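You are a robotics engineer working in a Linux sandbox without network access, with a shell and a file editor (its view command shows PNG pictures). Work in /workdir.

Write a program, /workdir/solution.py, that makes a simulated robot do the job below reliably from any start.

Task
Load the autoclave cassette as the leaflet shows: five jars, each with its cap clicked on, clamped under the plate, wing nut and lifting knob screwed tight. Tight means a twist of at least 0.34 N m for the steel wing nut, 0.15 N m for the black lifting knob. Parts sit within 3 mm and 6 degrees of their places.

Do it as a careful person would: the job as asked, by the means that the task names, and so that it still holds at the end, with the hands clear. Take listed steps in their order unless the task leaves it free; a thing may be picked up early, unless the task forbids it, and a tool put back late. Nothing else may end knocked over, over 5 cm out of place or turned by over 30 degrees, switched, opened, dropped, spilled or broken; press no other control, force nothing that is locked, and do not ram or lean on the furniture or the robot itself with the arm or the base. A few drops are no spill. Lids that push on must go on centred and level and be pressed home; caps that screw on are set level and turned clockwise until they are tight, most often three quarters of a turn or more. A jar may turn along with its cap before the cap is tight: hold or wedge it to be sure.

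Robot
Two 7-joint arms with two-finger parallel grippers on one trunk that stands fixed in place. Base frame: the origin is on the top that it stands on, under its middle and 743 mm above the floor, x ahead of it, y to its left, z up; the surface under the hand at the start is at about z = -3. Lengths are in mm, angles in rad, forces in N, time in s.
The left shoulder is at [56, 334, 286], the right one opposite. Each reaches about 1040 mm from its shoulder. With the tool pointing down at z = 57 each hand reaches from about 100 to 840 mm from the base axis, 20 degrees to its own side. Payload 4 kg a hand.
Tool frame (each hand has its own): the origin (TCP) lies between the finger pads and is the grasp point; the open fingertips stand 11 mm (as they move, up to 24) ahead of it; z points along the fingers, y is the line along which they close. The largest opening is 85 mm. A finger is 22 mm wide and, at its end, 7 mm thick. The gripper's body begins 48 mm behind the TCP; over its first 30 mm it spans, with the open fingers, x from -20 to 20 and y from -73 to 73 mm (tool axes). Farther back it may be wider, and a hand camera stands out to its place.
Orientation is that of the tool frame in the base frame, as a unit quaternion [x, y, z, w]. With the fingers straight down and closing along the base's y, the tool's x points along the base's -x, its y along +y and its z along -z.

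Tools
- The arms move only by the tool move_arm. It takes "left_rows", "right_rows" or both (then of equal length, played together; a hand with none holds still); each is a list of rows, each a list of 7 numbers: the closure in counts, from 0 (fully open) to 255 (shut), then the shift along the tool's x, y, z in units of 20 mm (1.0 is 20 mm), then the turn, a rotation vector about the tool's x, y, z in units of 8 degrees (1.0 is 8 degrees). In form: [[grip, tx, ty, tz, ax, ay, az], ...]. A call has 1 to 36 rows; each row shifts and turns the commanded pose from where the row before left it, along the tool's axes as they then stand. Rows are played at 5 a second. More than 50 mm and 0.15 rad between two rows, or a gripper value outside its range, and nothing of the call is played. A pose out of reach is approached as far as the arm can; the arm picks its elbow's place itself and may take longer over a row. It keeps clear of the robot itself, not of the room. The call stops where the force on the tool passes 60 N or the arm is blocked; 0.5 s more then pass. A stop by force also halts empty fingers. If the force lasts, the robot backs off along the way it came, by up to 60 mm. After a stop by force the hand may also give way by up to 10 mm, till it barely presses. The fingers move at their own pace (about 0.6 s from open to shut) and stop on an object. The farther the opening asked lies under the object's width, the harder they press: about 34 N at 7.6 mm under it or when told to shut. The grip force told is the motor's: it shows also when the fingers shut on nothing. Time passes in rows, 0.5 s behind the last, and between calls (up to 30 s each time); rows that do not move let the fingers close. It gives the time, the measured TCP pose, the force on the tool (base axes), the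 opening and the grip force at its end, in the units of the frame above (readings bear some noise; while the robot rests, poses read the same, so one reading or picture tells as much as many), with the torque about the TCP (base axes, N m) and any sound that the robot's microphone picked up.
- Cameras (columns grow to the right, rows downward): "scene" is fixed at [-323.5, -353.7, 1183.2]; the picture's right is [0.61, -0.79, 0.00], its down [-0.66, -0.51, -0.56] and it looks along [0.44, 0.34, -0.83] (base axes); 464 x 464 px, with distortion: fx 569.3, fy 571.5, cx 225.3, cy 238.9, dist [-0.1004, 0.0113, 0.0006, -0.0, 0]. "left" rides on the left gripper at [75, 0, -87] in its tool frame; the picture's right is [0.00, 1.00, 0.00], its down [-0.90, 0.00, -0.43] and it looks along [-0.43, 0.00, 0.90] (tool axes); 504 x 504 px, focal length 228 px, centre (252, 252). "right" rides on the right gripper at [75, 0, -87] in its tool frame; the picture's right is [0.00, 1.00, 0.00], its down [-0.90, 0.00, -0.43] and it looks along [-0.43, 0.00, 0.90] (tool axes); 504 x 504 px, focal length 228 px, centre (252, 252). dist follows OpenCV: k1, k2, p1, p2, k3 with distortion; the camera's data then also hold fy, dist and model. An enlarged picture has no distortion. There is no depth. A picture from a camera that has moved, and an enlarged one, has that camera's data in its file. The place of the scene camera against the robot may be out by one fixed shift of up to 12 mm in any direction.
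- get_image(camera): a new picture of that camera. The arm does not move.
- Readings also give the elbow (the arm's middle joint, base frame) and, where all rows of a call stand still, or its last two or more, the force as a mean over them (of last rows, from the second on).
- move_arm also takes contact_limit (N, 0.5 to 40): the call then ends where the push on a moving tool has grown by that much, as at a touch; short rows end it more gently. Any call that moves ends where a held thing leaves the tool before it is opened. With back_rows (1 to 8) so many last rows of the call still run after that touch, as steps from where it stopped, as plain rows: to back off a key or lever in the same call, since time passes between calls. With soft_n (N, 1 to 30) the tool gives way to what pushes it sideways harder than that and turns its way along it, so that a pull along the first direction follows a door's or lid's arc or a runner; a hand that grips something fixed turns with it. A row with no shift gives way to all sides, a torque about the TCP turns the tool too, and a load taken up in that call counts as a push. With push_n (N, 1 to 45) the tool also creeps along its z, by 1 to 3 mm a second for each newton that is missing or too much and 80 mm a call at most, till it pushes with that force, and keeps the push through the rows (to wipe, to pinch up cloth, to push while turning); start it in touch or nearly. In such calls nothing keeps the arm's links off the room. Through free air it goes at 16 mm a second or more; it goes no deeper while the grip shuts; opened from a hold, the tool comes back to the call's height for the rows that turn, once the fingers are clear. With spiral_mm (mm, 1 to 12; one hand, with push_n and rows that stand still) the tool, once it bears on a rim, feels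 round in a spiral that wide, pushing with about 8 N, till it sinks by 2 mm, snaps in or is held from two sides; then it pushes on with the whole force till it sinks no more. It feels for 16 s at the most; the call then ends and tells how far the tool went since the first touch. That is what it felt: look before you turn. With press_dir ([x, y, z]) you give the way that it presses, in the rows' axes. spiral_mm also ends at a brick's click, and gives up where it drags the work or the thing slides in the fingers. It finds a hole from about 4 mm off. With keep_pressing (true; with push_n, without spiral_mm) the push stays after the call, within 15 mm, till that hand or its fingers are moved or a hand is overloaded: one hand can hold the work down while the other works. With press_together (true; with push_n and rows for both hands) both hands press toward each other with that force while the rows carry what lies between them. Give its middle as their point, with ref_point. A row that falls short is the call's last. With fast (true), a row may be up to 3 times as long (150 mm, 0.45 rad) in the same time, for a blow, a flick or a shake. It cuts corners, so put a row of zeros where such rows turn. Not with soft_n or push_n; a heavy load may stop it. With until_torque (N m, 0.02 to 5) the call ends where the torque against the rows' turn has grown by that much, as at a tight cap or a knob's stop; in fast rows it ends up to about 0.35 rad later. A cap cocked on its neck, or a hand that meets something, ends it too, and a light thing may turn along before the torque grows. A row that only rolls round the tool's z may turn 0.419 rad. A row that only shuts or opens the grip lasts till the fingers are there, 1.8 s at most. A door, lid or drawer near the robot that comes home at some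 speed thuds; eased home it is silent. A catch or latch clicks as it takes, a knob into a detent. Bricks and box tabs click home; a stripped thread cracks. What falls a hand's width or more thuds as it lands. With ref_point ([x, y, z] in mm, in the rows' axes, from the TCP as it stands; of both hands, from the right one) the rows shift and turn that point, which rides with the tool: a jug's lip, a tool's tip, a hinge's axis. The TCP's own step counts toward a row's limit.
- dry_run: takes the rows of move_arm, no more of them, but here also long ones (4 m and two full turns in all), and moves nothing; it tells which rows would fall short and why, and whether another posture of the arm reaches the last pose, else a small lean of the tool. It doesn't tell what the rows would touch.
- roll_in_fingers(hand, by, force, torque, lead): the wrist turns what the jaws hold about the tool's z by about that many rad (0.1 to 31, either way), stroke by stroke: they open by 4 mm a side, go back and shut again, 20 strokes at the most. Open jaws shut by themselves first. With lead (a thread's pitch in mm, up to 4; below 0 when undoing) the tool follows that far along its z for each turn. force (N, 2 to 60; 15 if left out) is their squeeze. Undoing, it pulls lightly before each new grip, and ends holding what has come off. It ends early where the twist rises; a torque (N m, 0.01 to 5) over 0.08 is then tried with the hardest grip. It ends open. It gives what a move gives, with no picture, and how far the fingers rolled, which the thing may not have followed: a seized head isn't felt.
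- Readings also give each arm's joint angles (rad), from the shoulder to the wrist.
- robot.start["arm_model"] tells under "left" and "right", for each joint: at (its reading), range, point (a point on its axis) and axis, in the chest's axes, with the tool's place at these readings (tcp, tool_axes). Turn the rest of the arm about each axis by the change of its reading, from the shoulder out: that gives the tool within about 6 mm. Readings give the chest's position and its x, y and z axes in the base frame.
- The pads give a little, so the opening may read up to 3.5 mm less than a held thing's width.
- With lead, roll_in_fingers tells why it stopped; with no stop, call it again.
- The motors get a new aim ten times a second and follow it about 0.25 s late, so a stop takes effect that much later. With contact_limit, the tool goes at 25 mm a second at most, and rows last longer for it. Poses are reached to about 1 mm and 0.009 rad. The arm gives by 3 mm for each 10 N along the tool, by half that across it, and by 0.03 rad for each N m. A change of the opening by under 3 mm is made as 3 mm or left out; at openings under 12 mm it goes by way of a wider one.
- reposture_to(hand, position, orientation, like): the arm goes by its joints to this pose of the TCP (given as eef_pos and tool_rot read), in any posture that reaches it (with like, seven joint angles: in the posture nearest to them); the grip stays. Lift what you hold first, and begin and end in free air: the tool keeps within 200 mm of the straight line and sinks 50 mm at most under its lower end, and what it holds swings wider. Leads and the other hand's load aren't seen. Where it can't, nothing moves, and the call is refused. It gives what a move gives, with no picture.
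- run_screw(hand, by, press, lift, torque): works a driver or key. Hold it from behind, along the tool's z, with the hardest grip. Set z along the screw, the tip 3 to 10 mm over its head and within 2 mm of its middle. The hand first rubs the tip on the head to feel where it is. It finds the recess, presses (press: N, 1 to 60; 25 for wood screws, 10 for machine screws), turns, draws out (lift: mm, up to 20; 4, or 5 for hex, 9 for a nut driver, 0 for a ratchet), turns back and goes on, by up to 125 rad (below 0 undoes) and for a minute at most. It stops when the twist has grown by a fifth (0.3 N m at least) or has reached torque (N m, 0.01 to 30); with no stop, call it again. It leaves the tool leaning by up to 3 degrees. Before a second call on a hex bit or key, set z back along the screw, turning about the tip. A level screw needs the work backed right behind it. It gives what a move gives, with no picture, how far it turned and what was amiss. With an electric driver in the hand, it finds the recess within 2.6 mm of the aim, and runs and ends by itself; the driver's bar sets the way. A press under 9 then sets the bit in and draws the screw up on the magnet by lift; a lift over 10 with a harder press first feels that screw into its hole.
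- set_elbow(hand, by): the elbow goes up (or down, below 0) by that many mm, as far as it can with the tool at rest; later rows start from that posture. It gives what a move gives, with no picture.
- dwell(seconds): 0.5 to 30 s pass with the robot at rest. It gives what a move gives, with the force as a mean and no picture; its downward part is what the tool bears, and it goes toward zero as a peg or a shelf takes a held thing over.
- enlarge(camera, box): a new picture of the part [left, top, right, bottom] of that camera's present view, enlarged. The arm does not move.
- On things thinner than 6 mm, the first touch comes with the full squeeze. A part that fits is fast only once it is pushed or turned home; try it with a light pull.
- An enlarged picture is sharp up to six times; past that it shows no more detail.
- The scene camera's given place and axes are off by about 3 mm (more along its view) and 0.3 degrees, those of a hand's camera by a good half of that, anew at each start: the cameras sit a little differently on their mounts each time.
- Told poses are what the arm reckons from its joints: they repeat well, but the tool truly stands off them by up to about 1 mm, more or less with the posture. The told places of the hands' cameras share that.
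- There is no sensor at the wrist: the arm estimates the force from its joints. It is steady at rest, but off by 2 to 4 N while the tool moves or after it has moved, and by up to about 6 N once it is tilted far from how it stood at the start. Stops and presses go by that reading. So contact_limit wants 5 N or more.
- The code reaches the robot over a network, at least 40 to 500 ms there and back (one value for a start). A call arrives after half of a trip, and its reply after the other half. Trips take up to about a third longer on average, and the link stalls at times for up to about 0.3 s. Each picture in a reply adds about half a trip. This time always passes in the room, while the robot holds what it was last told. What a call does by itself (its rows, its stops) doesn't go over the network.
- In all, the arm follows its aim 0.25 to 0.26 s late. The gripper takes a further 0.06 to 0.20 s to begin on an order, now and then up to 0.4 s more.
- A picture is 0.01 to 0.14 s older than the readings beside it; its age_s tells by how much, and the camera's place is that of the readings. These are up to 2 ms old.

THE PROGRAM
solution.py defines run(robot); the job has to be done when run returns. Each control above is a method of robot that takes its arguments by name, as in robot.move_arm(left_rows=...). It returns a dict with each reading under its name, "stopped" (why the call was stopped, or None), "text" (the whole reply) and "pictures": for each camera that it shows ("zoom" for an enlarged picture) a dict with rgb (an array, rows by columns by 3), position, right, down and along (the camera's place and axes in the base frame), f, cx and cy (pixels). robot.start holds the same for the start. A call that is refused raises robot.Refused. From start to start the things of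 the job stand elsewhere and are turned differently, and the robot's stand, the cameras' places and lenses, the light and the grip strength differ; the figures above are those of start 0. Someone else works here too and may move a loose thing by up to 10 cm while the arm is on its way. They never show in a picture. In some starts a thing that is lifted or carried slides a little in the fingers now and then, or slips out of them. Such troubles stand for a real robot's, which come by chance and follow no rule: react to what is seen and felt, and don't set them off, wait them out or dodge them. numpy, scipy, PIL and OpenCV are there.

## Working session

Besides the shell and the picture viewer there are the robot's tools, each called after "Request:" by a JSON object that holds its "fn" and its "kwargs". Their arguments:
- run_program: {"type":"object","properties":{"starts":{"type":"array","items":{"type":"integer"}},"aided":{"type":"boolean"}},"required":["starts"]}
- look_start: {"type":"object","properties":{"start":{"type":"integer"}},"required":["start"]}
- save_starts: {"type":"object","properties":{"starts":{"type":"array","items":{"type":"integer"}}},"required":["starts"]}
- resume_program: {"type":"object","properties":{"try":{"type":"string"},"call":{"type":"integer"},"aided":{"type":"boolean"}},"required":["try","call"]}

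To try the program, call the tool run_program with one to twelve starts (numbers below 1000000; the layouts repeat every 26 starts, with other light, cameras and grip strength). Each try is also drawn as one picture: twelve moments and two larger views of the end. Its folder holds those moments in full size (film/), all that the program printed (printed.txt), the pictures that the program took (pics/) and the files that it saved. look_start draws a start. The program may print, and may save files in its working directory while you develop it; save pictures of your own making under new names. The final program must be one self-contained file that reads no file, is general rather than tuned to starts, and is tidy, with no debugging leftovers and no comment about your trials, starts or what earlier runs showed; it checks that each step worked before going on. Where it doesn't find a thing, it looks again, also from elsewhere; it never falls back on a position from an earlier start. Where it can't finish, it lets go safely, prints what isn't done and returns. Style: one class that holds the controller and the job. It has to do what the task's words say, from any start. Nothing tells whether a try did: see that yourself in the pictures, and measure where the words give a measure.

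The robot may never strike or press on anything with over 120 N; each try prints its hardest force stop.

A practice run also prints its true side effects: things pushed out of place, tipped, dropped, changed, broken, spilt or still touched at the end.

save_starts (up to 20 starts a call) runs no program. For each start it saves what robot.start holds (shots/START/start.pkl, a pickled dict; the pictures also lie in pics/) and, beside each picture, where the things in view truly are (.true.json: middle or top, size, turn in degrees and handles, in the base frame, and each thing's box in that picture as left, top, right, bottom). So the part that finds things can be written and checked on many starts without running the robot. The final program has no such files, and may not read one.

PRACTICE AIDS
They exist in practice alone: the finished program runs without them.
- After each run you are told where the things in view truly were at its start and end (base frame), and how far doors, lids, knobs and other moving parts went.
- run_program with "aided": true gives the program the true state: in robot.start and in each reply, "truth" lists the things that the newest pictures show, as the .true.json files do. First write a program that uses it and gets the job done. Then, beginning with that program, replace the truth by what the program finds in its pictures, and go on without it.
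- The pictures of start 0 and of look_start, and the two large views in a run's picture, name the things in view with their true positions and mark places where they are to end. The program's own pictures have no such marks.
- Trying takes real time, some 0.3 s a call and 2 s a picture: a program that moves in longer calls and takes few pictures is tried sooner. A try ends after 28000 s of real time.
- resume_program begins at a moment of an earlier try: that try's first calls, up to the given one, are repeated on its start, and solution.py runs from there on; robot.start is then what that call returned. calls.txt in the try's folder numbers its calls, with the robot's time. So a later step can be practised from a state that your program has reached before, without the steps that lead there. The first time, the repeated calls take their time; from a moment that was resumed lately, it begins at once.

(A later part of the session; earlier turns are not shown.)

```bash
cd /workdir && wc -l loader.py solution.py && cat solution.py && cat tools/dev.py
```

```text
 1534 loader.py
    4 solution.py
 1538 total
import sys; sys.path.insert(0,'/workdir/tools')
import dev, contextlib
def run(robot):
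    with open('log.txt','w',buffering=1) as f, contextlib.redirect_stdout(f), contextlib.redirect_stderr(f): dev.run(robot)
"""dev only: the loader with logging"""
from rec import *
import traceback, time
v=lambda a,n=1: ','.join('%.*f'%(n,x) for x in a)
tilt=lambda t: round(np.degrees(np.arccos(np.clip(t.R[2,2],-1,1))))
def flag(name): return os.path.exists('/workdir/'+name) and os.getcwd().split('start')[-1] in open('/workdir/'+name).read().split()
class Dev(Recorder):
    def err(s,t):
        c=[x for x in s.truth if NAMES.get(x['name'])==t.kind]
        if not c: return ''
        c=min(c,key=lambda x:np.linalg.norm(x['centre']-middle_of(t))); return ' err %s tilt %d'%(v(middle_of(t)-c['centre']),c['tilt'])
    def say(s,*a): print('t%.0f #%d'%(s.state['t'],s.ncall),*a)
    def map(s): return ' '.join('%s%s:%.2f'%(t.kind[0],tilt(t) or '',t.score) for t in sorted(s.things,key=lambda t:t.kind))+' missing '+str(s.missing())
    def calibrate(s,h): s.tag='calib'; super().calibrate(h); s.tag='survey'; s.say('calib',h,v(s.correction[h][:3]),v(s.cassette.p))
    def chart(s,P): super().chart(P); s.say('chart',s.leaflet and '%.2f'%s.leaflet.edges,v([b.edges for b in s.boards],2),s.map())
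    def search(s): s.tag='search'; s.say('SEARCH'); super().search()
    def look_around(s,p): s.tag='around'; super().look_around(p); s.say('AROUND',v(p,0),s.map())
    def find_cassette(s,h): s.tag='survey'; super().find_cassette(h); s.say('cassette',v(s.cassette.p))
    def pick(s,t):
        s.tag='pick '+t.kind; h=super().pick(t)
        if not h: s.say('NO PICK',t.kind,v(t.p,0))
        return h
    def grip(s,g,t):
        e=s.err(t); sc=max(x.score for x in s.debug) if hasattr(s.debug[0],'score') else 0; ok=super().grip(g,t)
        s.say('grip' if ok else 'NO GRIP',t.kind,v(t.p,0),'tilt',tilt(t),'s%.2f'%sc+e,g.hand[0],'D' if g.direct else '-','cost%.0f'%getattr(g,'cost',-1),s.state[g.hand+'_gripper_width'],s.state[g.hand+'_finger_force']); return ok
    def measure_held(s,h):
        s.tag='held '+s.held[h].kind; b=changed(s.held[h]); super().measure_held(h); d=middle_of(s.held[h])-middle_of(b); a=np.degrees(np.arccos(min(1,b.R[:,2]@s.held[h].R[:,2])))
        if np.linalg.norm(d)>1.5 or a>2 or s.debug[0].edges<.35: s.say('  held',v([f.edges for f in s.debug],2),'moved',v(d),'%.0fdeg'%a+s.err(s.in_hand(h)),'mine',tilt(s.in_hand(h)))
    def measure_seat(s,h,k,i):
        s.tag='cassette '+k; b=s.seat(k,i); r=super().measure_seat(h,k,i)
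        if r is None or np.linalg.norm(r-b)>1.5 or min(s.debug[0].edges,s.debug[-1].edges)<.35: s.say('  seat',v([f.edges for f in s.debug],2),r is not None and v(r-b))
        return r
    def release(s,h,back=60.):
        t=super().release(h,back); s.say('  left',t.kind,v(t.p-s.table*UP),'tilt',tilt(t),*s.sounds); return t
    def press(s,h,f,**o):
        super().press(h,f,**o)
        if o or f>40: s.say('  PRESS',f,o,v(s.pose(h)[0]-s.table*UP),s.sounds)
    def caught(s,h,lift,force=8.):
        z=s.in_hand(h).p[2]-s.table; r=super().caught(h,lift,force)
        if lift==30 or r!=(lift==12): s.say('  caught?',lift,'%.1f'%z,r)
        return r
    def steady(s,h): super().steady(h); s.say('steady',h,s.parked[h],v(s.pose(h)[0]-s.cassette.p,0),s.state[h+'_wrist_force'])
    def turn_over(s,h): r=super().turn_over(h); s.say('TURN OVER',h,r); return r
    def roll(s,h,hub,a,sink=0.):
        r=super().roll(h,hub,a,sink); s.rolls=getattr(s,'rolls',[])+[(a,*r)]; return r
    def tighten(s,n):
        s.rolls=[]
        try: return super().tighten(n)
        finally:
            R=np.array([r for r in s.rolls if r[0]>0])
            if len(R): B=R[:,1:]-np.median(R[:30,1:],0); s.say(n.kind,'turns %.2f'%(R[:,0].sum()/2/np.pi),'sd','%.2f'%B[:30].mean(1).std(),' '.join('%d:%.2f'%(a/DEG,b) for a,b in zip(R[-8:,0],B[-8:].mean(1))),*s.sounds); np.save(n.kind+'.npy',R)
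    def call(s,c,**a):
        try: return super().call(c,**a)
        except s.robot.Refused as e: s.ncall-=1; s.say('REFUSED',c,e); raise
    def carry(s,t,i):
        done=s.__dict__.setdefault('flipped',set())
        if flag('FLIP') and t.kind in('jar','cap') and t.kind not in done:
            done.add(t.kind); h=s.pick(t)
            def flip(h): f=posed(t.kind,middle_of(s.held[h]),s.held[h].R@DOWNWARD); s.held[h].p,s.held[h].R=f.p,f.R
            if h: flip(h); s.measure_held=lambda h:None; h=s.turn_over(h); del s.measure_held; s.held[h] and flip(h)
            if h and s.holding(h): s.set_down(h)
            return None
        if flag('QUIT') and s.filled['cap']: raise RuntimeError('quit')
        return super().carry(t,i)
    def choose(s,k):
        s.save(k); t=super().choose(k)
        return min([x for x in s.things if x.kind==k],key=lambda x:x.R[2,2]+(x is not t)) if flag('FLIP') else t
def run(robot):
    L=Dev(robot); L.resume(); t0=time.time()
    try: L.load()
    except Exception: traceback.print_exc(limit=-4)
    import resource
    print('end',L.state['t'],'real %.0f cpu %.0f mem %d'%(time.time()-t0,time.process_time(),resource.getrusage(0).ru_maxrss/1000))
```

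```bash
cd /workdir && sed -n 1,420p loader.py
```

```text
"""Loads the autoclave cassette: jars, caps, plate, buffer ring, wing nut, lifting knob.

Lengths are in mm, angles in rad.  A pose is a pair (position, 3x3 axes).  A thing
is a namespace with its kind and the pose (p, R) of the middle of its foot.
"""
from contextlib import suppress
from itertools import islice
from types import SimpleNamespace as Record

import cv2
import numpy as np
from scipy.ndimage import median_filter
from scipy.spatial.transform import Rotation

HANDS = ("left", "right")
UP = np.array([0.0, 0.0, 1.0])
AHEAD = np.array([1.0, 0.0, 0.0])
SIDEWAYS = np.array([0.0, 1.0, 0.0])
DOWNWARD = np.diag([-1.0, 1.0, -1.0])
DEG = np.pi / 180
UPPER_ARM, FOREARM = 421.0, 314.0
WRIST = 310.0                 # from the wrist's centre to the TCP
WRIST_REACH = (252.0, 712.0)  # from the shoulder to the wrist's centre
PARKING = {"left": (230.0, 230.0, 150.0), "right": (320.0, -30.0, 210.0)}  # from the shoulder
POSTURE = {"left": [-0.8, 0.05, 0, 1.4, 0, 1.7, 0], "right": [-0.1, 0.1, 0, 1.2, 0, 1.8, 0]}  # the joints there
MEETING, FACING = (400, 70, 350), (0.2, 0.6, 0, 2, -1.6, 1.5)  # the place and the joints for a handover
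SWIVEL = {"left": 28, "right": 17}  # degrees that an elbow may swing aside; the right one is near the window

# The table is surveyed from this height, over these places, in whole pictures and enlarged parts.
SURVEY_HEIGHT = 335.0
SURVEY = {"right": [(450, -60), (250, -110), (370, -290), (260, -390)], "left": [(290, 130), (460, 330), (270, 540)]}
QUARTERS = [[20, 20, 280, 280], [224, 20, 484, 280], [122, 124, 382, 384]]

# The cassette, with heights counted from the table.
POCKET_CIRCLE = 60.0
FLOOR, ROD_TOP = 12.0, 142.0
SEAT = {"jar": 12.0, "cap": 74.0, "plate": 85.0, "ring": 105.0, "nut": 125.0, "knob": 142.0}
TOP = {"jar": 82.0, "cap": 85.0, "plate": 105.0, "ring": 117.0, "nut": 146.0, "knob": 176.0}
BOARD = np.array([290.0, 245.0, 8.0])
PITCH = 1.25
FAINT = 3.0                   # the gradient, in levels a pixel, at which an edge counts half
SURE = 0.15                   # by how much a score must pass a part's least one to end the search for it
GIVE = 0.3                    # of the arm along the tool, in mm for each N
RELEASE = 11.0                # how much wider than a thing the jaws open to let it go

# Each part's size, the circles (radius, height) that it can rest on, and the least score at which
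# a picture shows it.  Then how it is taken: the width and the height of the band that the pads
# hold, how far the fingertips should and must pass its middle, the jaws' opening before and during
# the hold, and how far the hand may lean against the part's axis while fitting it.
PARTS = {
    "jar": Record(radius=25.5, height=70, hull=[(22, 0), (25, 4), (25, 54), (22, 70)], match=0.6,
                  width=50.6, band=52, depth=(7, 3), ajar=68, shut=0, lean=21),
    "cap": Record(radius=26, height=11.5, hull=[(26, 0), (25, 11.5)], match=0.62,
                  width=52, band=5.5, depth=(3.5, -1), ajar=66, shut=44, lean=21),
    "plate": Record(radius=86, height=20, hull=[(86, 0), (17, 0)], match=0.24,
                    width=33.6, band=13, depth=(6.5, 3), ajar=50, shut=0, lean=11),
    "ring": Record(radius=14, height=12, hull=[(14, 0), (14, 12)], match=0.6,
                   width=28, band=6, depth=(4, -2.5), ajar=42, shut=22, lean=11),
    "nut": Record(radius=26, height=21, hull=[(9, 0), (9, 12), (2, 21)], match=0.36,
                  width=18, band=7, depth=(5, -2.5), ajar=34, shut=0, lean=1),
    "knob": Record(radius=14, height=34, hull=[(7, 0), (14, 18), (14, 30), (10, 34)], match=0.45,
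                   width=27.5, band=24, depth=(8, 2), ajar=44, shut=0, lean=1),
}

# How the nut and the knob are screwed down: the twist in N m (with a margin over what counts as
# tight) and over how many readings it may be averaged, the turns that they run freely, the largest
# step after those in degrees, the height of the fingertips and the opening between strokes.
SCREWS = {"nut": Record(twist=0.46, counts=(2, 3), turns=5.8, step=25, tips=121.5, ajar=62),
          "knob": Record(twist=0.2, counts=(1, 2, 5), turns=4.6, step=6, tips=153, ajar=42)}

# What the cameras see of each thing: a profile of (radius, height) turned round its axis, sharp
# circles (radius, height, and x, y if off the axis), polylines, and the height up to which it is
# of a strong, warm colour.  Of a jar they see the paste.
POCKETS = [(POCKET_CIRCLE * np.cos(a), POCKET_CIRCLE * np.sin(a)) for a in np.arange(5) * 72 * DEG]
WING = [(9, 13), (16, 21), (24, 20.5), (26, 14.5)]
SHAPES = {
    "jar": Record(profile=[(23.2, 5), (23.2, 53), (19.75, 59.5), (19.75, 62.8)], lines=[], warm=65,
                  circles=[(19.75, 62.8), (19.8, 70)]),
    "cap": Record(profile=[(26, 0), (26, 1.3), (25.3, 2), (25.3, 10.3), (24.3, 11.5)], lines=[], warm=12,
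                  circles=[(24.3, 11.5), (25.3, 10.3), (22.7, 0), (26, 0)]),
    "ring": Record(profile=[(14, 0), (14, 11.8)], circles=[(r, h) for r in (4.7, 14) for h in (0, 11.8)],
                   lines=[], warm=13),
    "knob": Record(profile=[(7, 0), (7, 12), (14, 18), (14, 30), (10, 34)], lines=[], warm=11.5,
                   circles=[(10, 34), (7, 12), (7, 0), (4, 0)]),
    "nut": Record(profile=[(9, 0), (9, 12)], circles=[(r, h) for r in (4, 9) for h in (0, 12)], warm=-1,
                  lines=[[(x * end, y, z) for x, z in WING] for end in (-1, 1) for y in (-1.9, 1.9)]),
    "plate": Record(profile=[], circles=[(86.2, 3.3), (16.4, 19.5), (4.45, 19.7)], lines=[], warm=-1),
    "rod": Record(profile=[(4, 120), (4, 141), (3, 142)], circles=[(3, 142)], lines=[], warm=-1),
    "dots": Record(profile=[], circles=[(10.85, 12, *xy) for xy in POCKETS], lines=[], warm=-1),
    "board": Record(profile=[], circles=[], warm=-1,
                    lines=[[BOARD * (x / 2, y / 2, 1) for x, y in ((1, 1), (-1, 1), (-1, -1), (1, -1), (1, 1))]]),
    "leaflet": Record(profile=[], circles=[], warm=-1,
                      lines=[[(60, -210, 119), (0, -210, 0), (0, 210, 0), (60, 210, 119)]]),
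}


def changed(record, **fields):
    return Record(**{**vars(record), **fields})


def turn(axis, angle):
    """Rotation matrices about an axis, for one angle or many."""
    return Rotation.from_rotvec(np.multiply.outer(angle, axis)).as_matrix()


def swing(a, b):
    """The least rotation that takes unit vector a to unit vector b."""
    axis = np.cross(a, b)
    size = np.linalg.norm(axis)
    return turn(axis / size if size > 1e-9 else AHEAD, np.arctan2(size, np.dot(a, b)))


def rotvec(R):
    return Rotation.from_matrix(R).as_rotvec()


def wrap(angle):
    return (angle + np.pi) % (2 * np.pi) - np.pi


def ring_of(radius, height, n):
    """n points round the z axis."""
    a = np.arange(n) * 2 * np.pi / n
    return np.stack([radius * np.cos(a), radius * np.sin(a), np.full(n, float(height))], -1)


def tool_axes(heading, pitch=0.0):
    """Fingers down with the camera behind the heading, then pitched toward the camera."""
    return turn(UP, heading) @ turn(SIDEWAYS, pitch) @ DOWNWARD


def heading_of(R):
    """The heading that the tool would have if it were swung upright."""
    x, z = R[..., 0], R[..., 2]
    flat = x[..., :2] + (x[..., 2] / (1 - z[..., 2]))[..., None] * z[..., :2]
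    return np.arctan2(-flat[..., 1], -flat[..., 0])


def fingertip(width):
    """How far the fingertips stand ahead of the TCP at an opening."""
    return 0.94 * np.sqrt(57.15 ** 2 - (width / 2 - 5) ** 2) - 29.5


def hand_spheres(width):
    """Spheres (x, y, z, radius) that cover the hand and wrist; the first twelve are fingertip corners."""
    tip, half = fingertip(width), width / 2
    both = (-1, 1)
    spheres = [(x, s * (half + y), tip, 0) for s in both for x in (-11, 0, 11) for y in (0, 7)]
    spheres += [(x, s * (half + 6.5), tip - z, 6.5) for s in both for x in (-5, 5) for z in (11, 23, 35)]
    for s in both:
        spheres += [(0, s * (half + 19), tip - 51, 14), (0, s * (half * 0.7 + 31), -56, 14),
                    (0, s * (half * 0.35 + 45), -78, 14), (0, s * (half / 2 + 12), -48, 20), (0, s * 22, -75, 22)]
    spheres += [(0, 0, -z, 40) for z in (120, 150, 180, 210, 240)] + [(0, 0, -275, 50), (0, 0, -WRIST, 55)]
    spheres += [(-44, 0, -92, 17), (-44, 0, -112, 17), (83, 0, -97, 21), (55, 0, -113, 12)]
    spheres += [(62, y, -148, 22) for y in (-30, 0, 30)]
    return np.array(spheres, float)


def camera_of(picture):
    return Record(rgb=np.asarray(picture["rgb"], np.uint8), p=np.array(picture["position"], float),
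                  R=np.array([picture[axis] for axis in ("right", "down", "along")], float).T,
                  f=picture["f"], c=np.array([picture["cx"], picture["cy"]]) - 0.5)


def corrected(camera, correction):
    """The camera shifted and turned in its own axes."""
    return changed(camera, p=camera.p + camera.R @ correction[:3], R=camera.R @ turn(correction[3:], 1.0))


def project(camera, points):
    local = (points - camera.p) @ camera.R
    return camera.c + camera.f * local[..., :2] / np.maximum(local[..., 2:], 1.0)


def cast(camera, pixels, height):
    """Where the rays through pixels meet a level plane."""
    flat = (np.asarray(pixels, float) - camera.c) / camera.f
    rays = flat @ camera.R[:, :2].T + camera.R[:, 2]
    return camera.p + rays * ((height - camera.p[2]) / np.minimum(rays[..., 2:], -1e-3))


def hand_mask(camera):
    """One where the picture is not hidden by the hand's own fingers."""
    tip, half, (p, R) = fingertip(camera.width), camera.width / 2, camera.tool
    blocks = [[(12.5, half - 1, half + 9, tip + 1), (12.5, half - 1, half + 9, tip - 42)],
              [(14, half, half + 16, tip - 9), (15, half, half + 22, tip - 50)],
              [(21, half - 2, half + 34, tip - 36), (21, 0, 75, -72)], [(32, 0, 30, -58), (38, 0, 45, -90)]]
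    mask = np.ones(camera.rgb.shape[:2], np.uint8)
    for block in blocks:
        for side in (-1, 1):
            corners = [(s * x, side * y, z) for x, *ys, z in block for y in ys for s in (-1, 1)]
            cv2.fillConvexPoly(mask, cv2.convexHull(project(camera, p + corners @ R.T).astype(np.int32)), 0)
    return mask


def analyse(picture):
    """The picture with its colour gradients, its thin edges, and where it is strongly and warmly coloured."""
    camera = changed(picture, blurred={})
    smooth = cv2.GaussianBlur(camera.rgb.astype(np.float32) / 255, (0, 0), 0.9)
    lab = cv2.cvtColor(smooth, cv2.COLOR_RGB2Lab) * np.float32([2.55, 2, 2])
    gx, gy = (cv2.Sobel(lab, cv2.CV_32F, *order, scale=1 / 8) for order in ((1, 0), (0, 1)))
    camera.tensor = np.dstack([(gx * gx).sum(-1), (gx * gy).sum(-1), (gy * gy).sum(-1)]) * camera.free[..., None]
    xx, xy, yy = np.moveaxis(camera.tensor, -1, 0)
    size = np.sqrt(xx + yy) + 1e-6
    thin = cv2.Canny((gx * 16).astype(np.int16), (gy * 16).astype(np.int16), 20, 40, L2gradient=True) > 0
    # An edge is a vector at twice its angle, so that its two senses add up and clutter cancels.
    camera.edges = np.dstack([xx - yy, 2 * xy]) * (thin / size / (size + FAINT))[..., None]
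    hue, saturation, value = np.moveaxis(cv2.cvtColor(smooth, cv2.COLOR_RGB2HSV), -1, 0)
    camera.warm = (np.clip((saturation - 0.36) / 0.14, 0, 1) * ((hue < 68) | (hue > 335)) * (value > 0.13)
                   * camera.free).astype(np.float32)
    return camera


def details(pictures, point, radius, count=3):
    """The analysed surroundings of a point, in the sharpest picture from each of the nearest places."""
    chosen = {}
    for camera in sorted(pictures, key=lambda c: np.linalg.norm(c.p - point) ** 2 / c.f):
        pixel, size = project(camera, point), len(camera.rgb)
        half = 1.25 * radius * camera.f / max((point - camera.p) @ camera.R[:, 2], 1)
        inside = min(*pixel, *(size - pixel)) > min(0.4 * half, 30)
        if inside and len(chosen) < count and not any(np.allclose(camera.p, place, atol=10) for place in chosen):
            (left, top), (right, bottom) = np.clip([pixel - half, pixel + half], 0, size).astype(int)
            crop = {name: getattr(camera, name)[top:bottom, left:right] for name in ("rgb", "free")}
            if camera.free[int(pixel[1]), int(pixel[0])]:
                chosen[tuple(camera.p)] = analyse(changed(camera, **crop, c=camera.c - (left, top)))
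    return list(chosen.values())


def clutter(pictures, points):
    """How much the pictures show at level points that is warmly coloured or has edges in all directions."""
    total, weight = 0.0, 1e-3
    for picture in pictures:
        camera = analyse(picture)
        height = camera.p[2] - points[0, 0, 2]
        sigma = 8 * camera.f / height
        layers = cv2.GaussianBlur(np.dstack([camera.edges, np.linalg.norm(camera.edges, axis=-1), camera.warm]),
                                  (0, 0), sigma)
        busy = (layers[..., 2] - np.linalg.norm(layers[..., :2], axis=-1)) * sigma + 0.6 * layers[..., 3]
        seen = cv2.remap(np.dstack([busy, camera.free]).astype(np.float32), np.float32(project(camera, points)),
                         None, cv2.INTER_LINEAR)
        trust = seen[..., 1] * (height / np.linalg.norm(points - camera.p, axis=-1)) ** 6
        total, weight = total + trust * np.sqrt(np.abs(seen[..., 0])), weight + trust
    return (total / (weight + 0.05)) ** 2


def edge_map(camera, sigma):
    """The edges, spread over about sigma pixels, with the warmth and the hand's mask."""
    sigma = 1.4 ** max(0, round(np.log(sigma) / np.log(1.4)))
    if sigma not in camera.blurred:
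        spread = cv2.GaussianBlur(camera.edges, (0, 0), sigma) * (2.5 * sigma)
        stack = np.dstack([spread, cv2.GaussianBlur(camera.warm, (0, 0), sigma / 2), camera.free])
        stack[[0, -1]] = stack[:, [0, -1]] = 0
        camera.blurred[sigma] = stack
    return camera.blurred[sigma]


def blocked(profile, points, rays):
    """Whether rays from points pass through a turned body."""
    if not profile:
        return np.zeros(len(points), bool)
    radii, heights = np.transpose(profile)
    path = points[:, None] + rays[:, None] * np.geomspace(0.6, 2 * radii.max() + heights[-1], 22)[:, None]
    inside = np.hypot(path[..., 0], path[..., 1]) < np.interp(path[..., 2], heights, radii, 0, 0) - 0.15
    return inside.any(-1)


def contour(thing, camera):
    """The edges of a thing that a camera sees: points, normals in the picture, and which have warmth inside."""
    shape, eye = SHAPES.get(thing.kind) or thing.shape, (camera.p - thing.p) @ thing.R
    points, tangents, sharp = [], [], []
    openness = min(1, 0.35 + abs(eye[2]) / np.linalg.norm(eye))
    for circle in dict.fromkeys(shape.circles + shape.profile):
        ring = ring_of(1, 0, int(np.clip(circle[0] * 2, 30, 44) * openness))
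        points.append(ring * circle[0] + [*(circle[2:] or (0, 0)), circle[1]])
        tangents.append(np.cross(UP, ring))
        sharp += [circle in shape.circles] * len(ring)
    segments = [(a, b, True) for line in shape.lines for a, b in zip(line, line[1:])]
    for (r0, h0), (r1, h1) in zip(shape.profile, shape.profile[1:]):
        cosine = (r0 + (r1 - r0) / (h1 - h0) * (eye[2] - h0)) / (np.hypot(*eye[:2]) + 1e-6)
        for a in np.arctan2(eye[1], eye[0]) + np.arccos(np.clip(cosine, -1, 1)) * np.array([-1, 1]):
            if abs(cosine) < 0.95 and h1 - h0 > 3:
                segments.append((*((r * np.cos(a), r * np.sin(a), h) for r, h in ((r0, h0), (r1, h1))), False))
    for a, b, is_sharp in segments:
        along = np.subtract(b, a)
        n = int(np.clip(np.linalg.norm(np.cross(along, eye - a)) / np.linalg.norm(eye - a) / 2.5, 1, 40))
        points.append(a + along * (np.arange(n)[:, None] + 0.5) / n)
        tangents.append(np.tile(along / np.linalg.norm(along), (n, 1)))
        sharp += [is_sharp] * n
    points, tangents = np.vstack(points), np.vstack(tangents)
    rays = (eye - points) / np.linalg.norm(eye - points, axis=-1, keepdims=True)
    outline = ~blocked(shape.profile, points, -rays)
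    keep = ~blocked(shape.profile, points, rays) & (outline | sharp)
    points, tangents, outline = points[keep], tangents[keep], outline[keep]
    world = thing.p + points @ thing.R.T
    pixels = project(camera, world)
    normals = (project(camera, world + 0.1 * tangents @ thing.R.T) - pixels)[:, ::-1] * [1, -1]
    outward = pixels - project(camera, thing.p + points[:, 2:] * thing.R[:, 2])
    normals /= np.copysign(np.linalg.norm(normals, axis=-1) + 1e-9, (normals * outward).sum(-1))[:, None]
    return world, normals, outline & (points[:, 2] < shape.warm)


def agreement(thing, pictures, shifts, blur):
    """How well the pictures show a thing at each of several shifts: in its edges, and in its colour."""
    sums = np.zeros((4, len(shifts)))
    for camera in pictures:
        world, normals, warm = contour(thing, camera)
        local = ((world - camera.p) @ camera.R).astype(np.float32)
        scale = camera.f / max(np.median(local[:, 2]), 50)
        local = local + (shifts @ camera.R).astype(np.float32)[:, None]
        pixels = np.float32(camera.c) + np.float32(camera.f) * local[..., :2] / np.maximum(local[..., 2:], 1)
        stack = edge_map(camera, blur * scale)
        seen = cv2.remap(stack, pixels, None, cv2.INTER_LINEAR)
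        nx, ny = np.float32(normals).T
        sums[0] += np.minimum(seen[..., 0] * (nx * nx - ny * ny) + seen[..., 1] * 2 * nx * ny, 0.8).sum(-1) / 0.8
        sums[1] += seen[..., 3].sum(-1) + 0.1 * len(world) / len(pictures)
        if warm.any():
            step = np.float32(normals[warm] * max(1.5, max(blur, 2.5) * scale))
            inner, outer = (cv2.remap(stack, pixels[:, warm] + s * step, None, cv2.INTER_LINEAR) for s in (-1, 1))
            sums[2] += (inner - outer)[..., 2].sum(-1)
            sums[3] += inner[..., 3].sum(-1) + 0.1 * warm.sum() / len(pictures)
    return sums[0] / (sums[1] + 1e-6), sums[2] / (sums[3] + 3)


def refine(thing, pictures, spread, reach=3.0, axes=np.eye(3), camera_spread=np.full(6, 1e-6)):
    """Fits a thing's pose to the nearest edges in the pictures.

    The spread says how far it may shift and turn along the axes; camera_spread does the same for
    a correction that all the cameras share.  Returns the fitted thing and that correction.
    """
    spread, change = np.r_[spread, camera_spread], np.zeros(12)
    pivot = thing.p + thing.R[:, 2] * (PARTS[thing.kind].band if thing.kind in PARTS else 0)

    def moved():
        spin = turn(axes @ change[3:6], 1.0)
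        return changed(thing, p=pivot + axes @ change[:3] + spin @ (thing.p - pivot), R=spin @ thing.R)

    for window in (reach, reach / 2.5, min(0.6, reach / 4)):
        slopes, offsets, weights, grain = [], [], [], []
        for camera in (corrected(picture, change[6:]) for picture in pictures):
            world, normals, _ = contour(moved(), camera)
            local = (world - camera.p) @ camera.R
            depth = np.maximum(local[:, 2:], 1)
            pull = np.c_[normals, -(normals * local[:, :2] / depth).sum(-1)] @ camera.R.T * camera.f / depth
            scale = np.linalg.norm(pull, axis=-1, keepdims=True)
            pull /= scale
            along = np.linspace(-1, 1, 61) * np.maximum(2.5 * window * scale, 3)
            pixels = project(camera, world)[:, None] + along[..., None] * normals[:, None]
            xx, xy, yy = np.moveaxis(cv2.remap(camera.tensor, np.float32(pixels), None, cv2.INTER_CUBIC), -1, 0)
            nx, ny = normals.T[..., None]
            size = np.sqrt(np.maximum(0, (xx - yy) * (nx * nx - ny * ny) + 4 * xy * nx * ny - 0.5 * (xx + yy)))
            peak = (size[:, 1:-1] > size[:, :-2]) & (size[:, 1:-1] >= size[:, 2:])
            weights.append(peak * (size / (size + FAINT))[:, 1:-1] ** 2)
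            offsets.append((along / scale)[:, 1:-1])
            grain.append(np.maximum(0.3, 0.7 / scale))
            slopes.append(np.c_[pull @ axes, np.cross(world - pivot - axes @ change[:3], pull) @ axes,
                                -pull @ camera.R, -np.cross(world - camera.p, pull) @ camera.R])
        slopes, offsets, weights, grain = map(np.vstack, (slopes, offsets, weights, grain))
        offsets = offsets + (slopes @ change)[:, None]
        for sigma in np.geomspace(window, window / 2.5, 6):
            sigma = np.maximum(sigma, grain)
            belief = weights * np.exp(-0.5 * ((offsets - (slopes @ change)[:, None]) / sigma) ** 2)
            belief /= (belief.sum(-1, keepdims=True) + 0.1) * sigma ** 2 * 6
            change = np.linalg.solve(slopes.T * belief.sum(-1) @ slopes + np.diag(spread ** -2.0),
                                     slopes.T @ (belief * offsets).sum(-1))
    fitted = moved()
    cameras = [corrected(picture, change[6:]) for picture in pictures]
    fitted.edges, fitted.colour = np.mean([agreement(fitted, cameras, np.zeros((1, 3)), blur) for blur in (0.2, 0.5)], (0, 2))
    return fitted, change[6:]


def middle_of(thing):
    return thing.p + thing.R[:, 2] * PARTS[thing.kind].height / 2


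def posed(kind, middle, R):
    return Record(kind=kind, p=middle - R[:, 2] * PARTS[kind].height / 2, R=R)


def attitudes(kind, point):
    """The ways in which a part can rest over a point of the ground: upright, upside down or lying."""
    part = PARTS[kind]
    upright = turn(UP, np.arange(0, 180 if kind == "nut" else 1, 15) * DEG)
    ways = [(R, part.height / 2) for R in upright]
    if kind in ("jar", "cap", "knob"):
        ways += [(R @ DOWNWARD, part.height / 2) for R in upright]
    if kind not in ("cap", "plate"):
        ways += [(R @ turn(AHEAD, np.pi / 2), part.width / 2) for R in turn(UP, np.arange(0, 360, 22.5) * DEG)]
    return [posed(kind, point + height * UP, R) for R, height in ways]


def scan(guesses, pictures, reach, blur, axes=np.eye(3)):
    """Each guess moved to its best place on a grid along the first two axes, best first."""
    steps = np.linspace(-reach, reach, 2 * int(reach / (1.3 * blur) + 0.7) + 1)
    shifts = np.stack(np.meshgrid(steps, steps), -1).reshape(-1, 2) @ axes[:, :2].T
    found = []
    for guess in guesses:
        scores = np.hstack([np.dot((1, 0.5), agreement(guess, pictures, batch, blur))
                            for batch in np.array_split(shifts, len(shifts) // 2000 + 1)])
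        found.append(changed(guess, p=guess.p + shifts[scores.argmax()], score=scores.max()))
    return sorted(found, key=lambda thing: -thing.score)


class CassetteLoader:
    """The arm controller, the vision and the job."""

    def __init__(self, robot):
        self.robot = robot
        self.state = robot.start
        chest = np.array(robot.start["chest position"], float)
        self.shoulder = {}
        for hand in HANDS:
            points = np.array(robot.start["arm_model"][hand]["point"], float)
            self.shoulder[hand] = chest + [*points[0, :2], points[1, 2]]
        self.aim = {hand: self.pose(hand) for hand in HANDS}
        self.mount, self.correction = {}, {hand: np.zeros(6) for hand in HANDS}
        for hand, (p, R) in self.aim.items():
            camera = camera_of(robot.start["pictures"][hand])
            self.mount[hand] = Record(p=(camera.p - p) @ R, R=R.T @ camera.R, f=camera.f, c=camera.c,
                                      size=len(camera.rgb))
        self.opening = dict.fromkeys(HANDS, 85.0)
```

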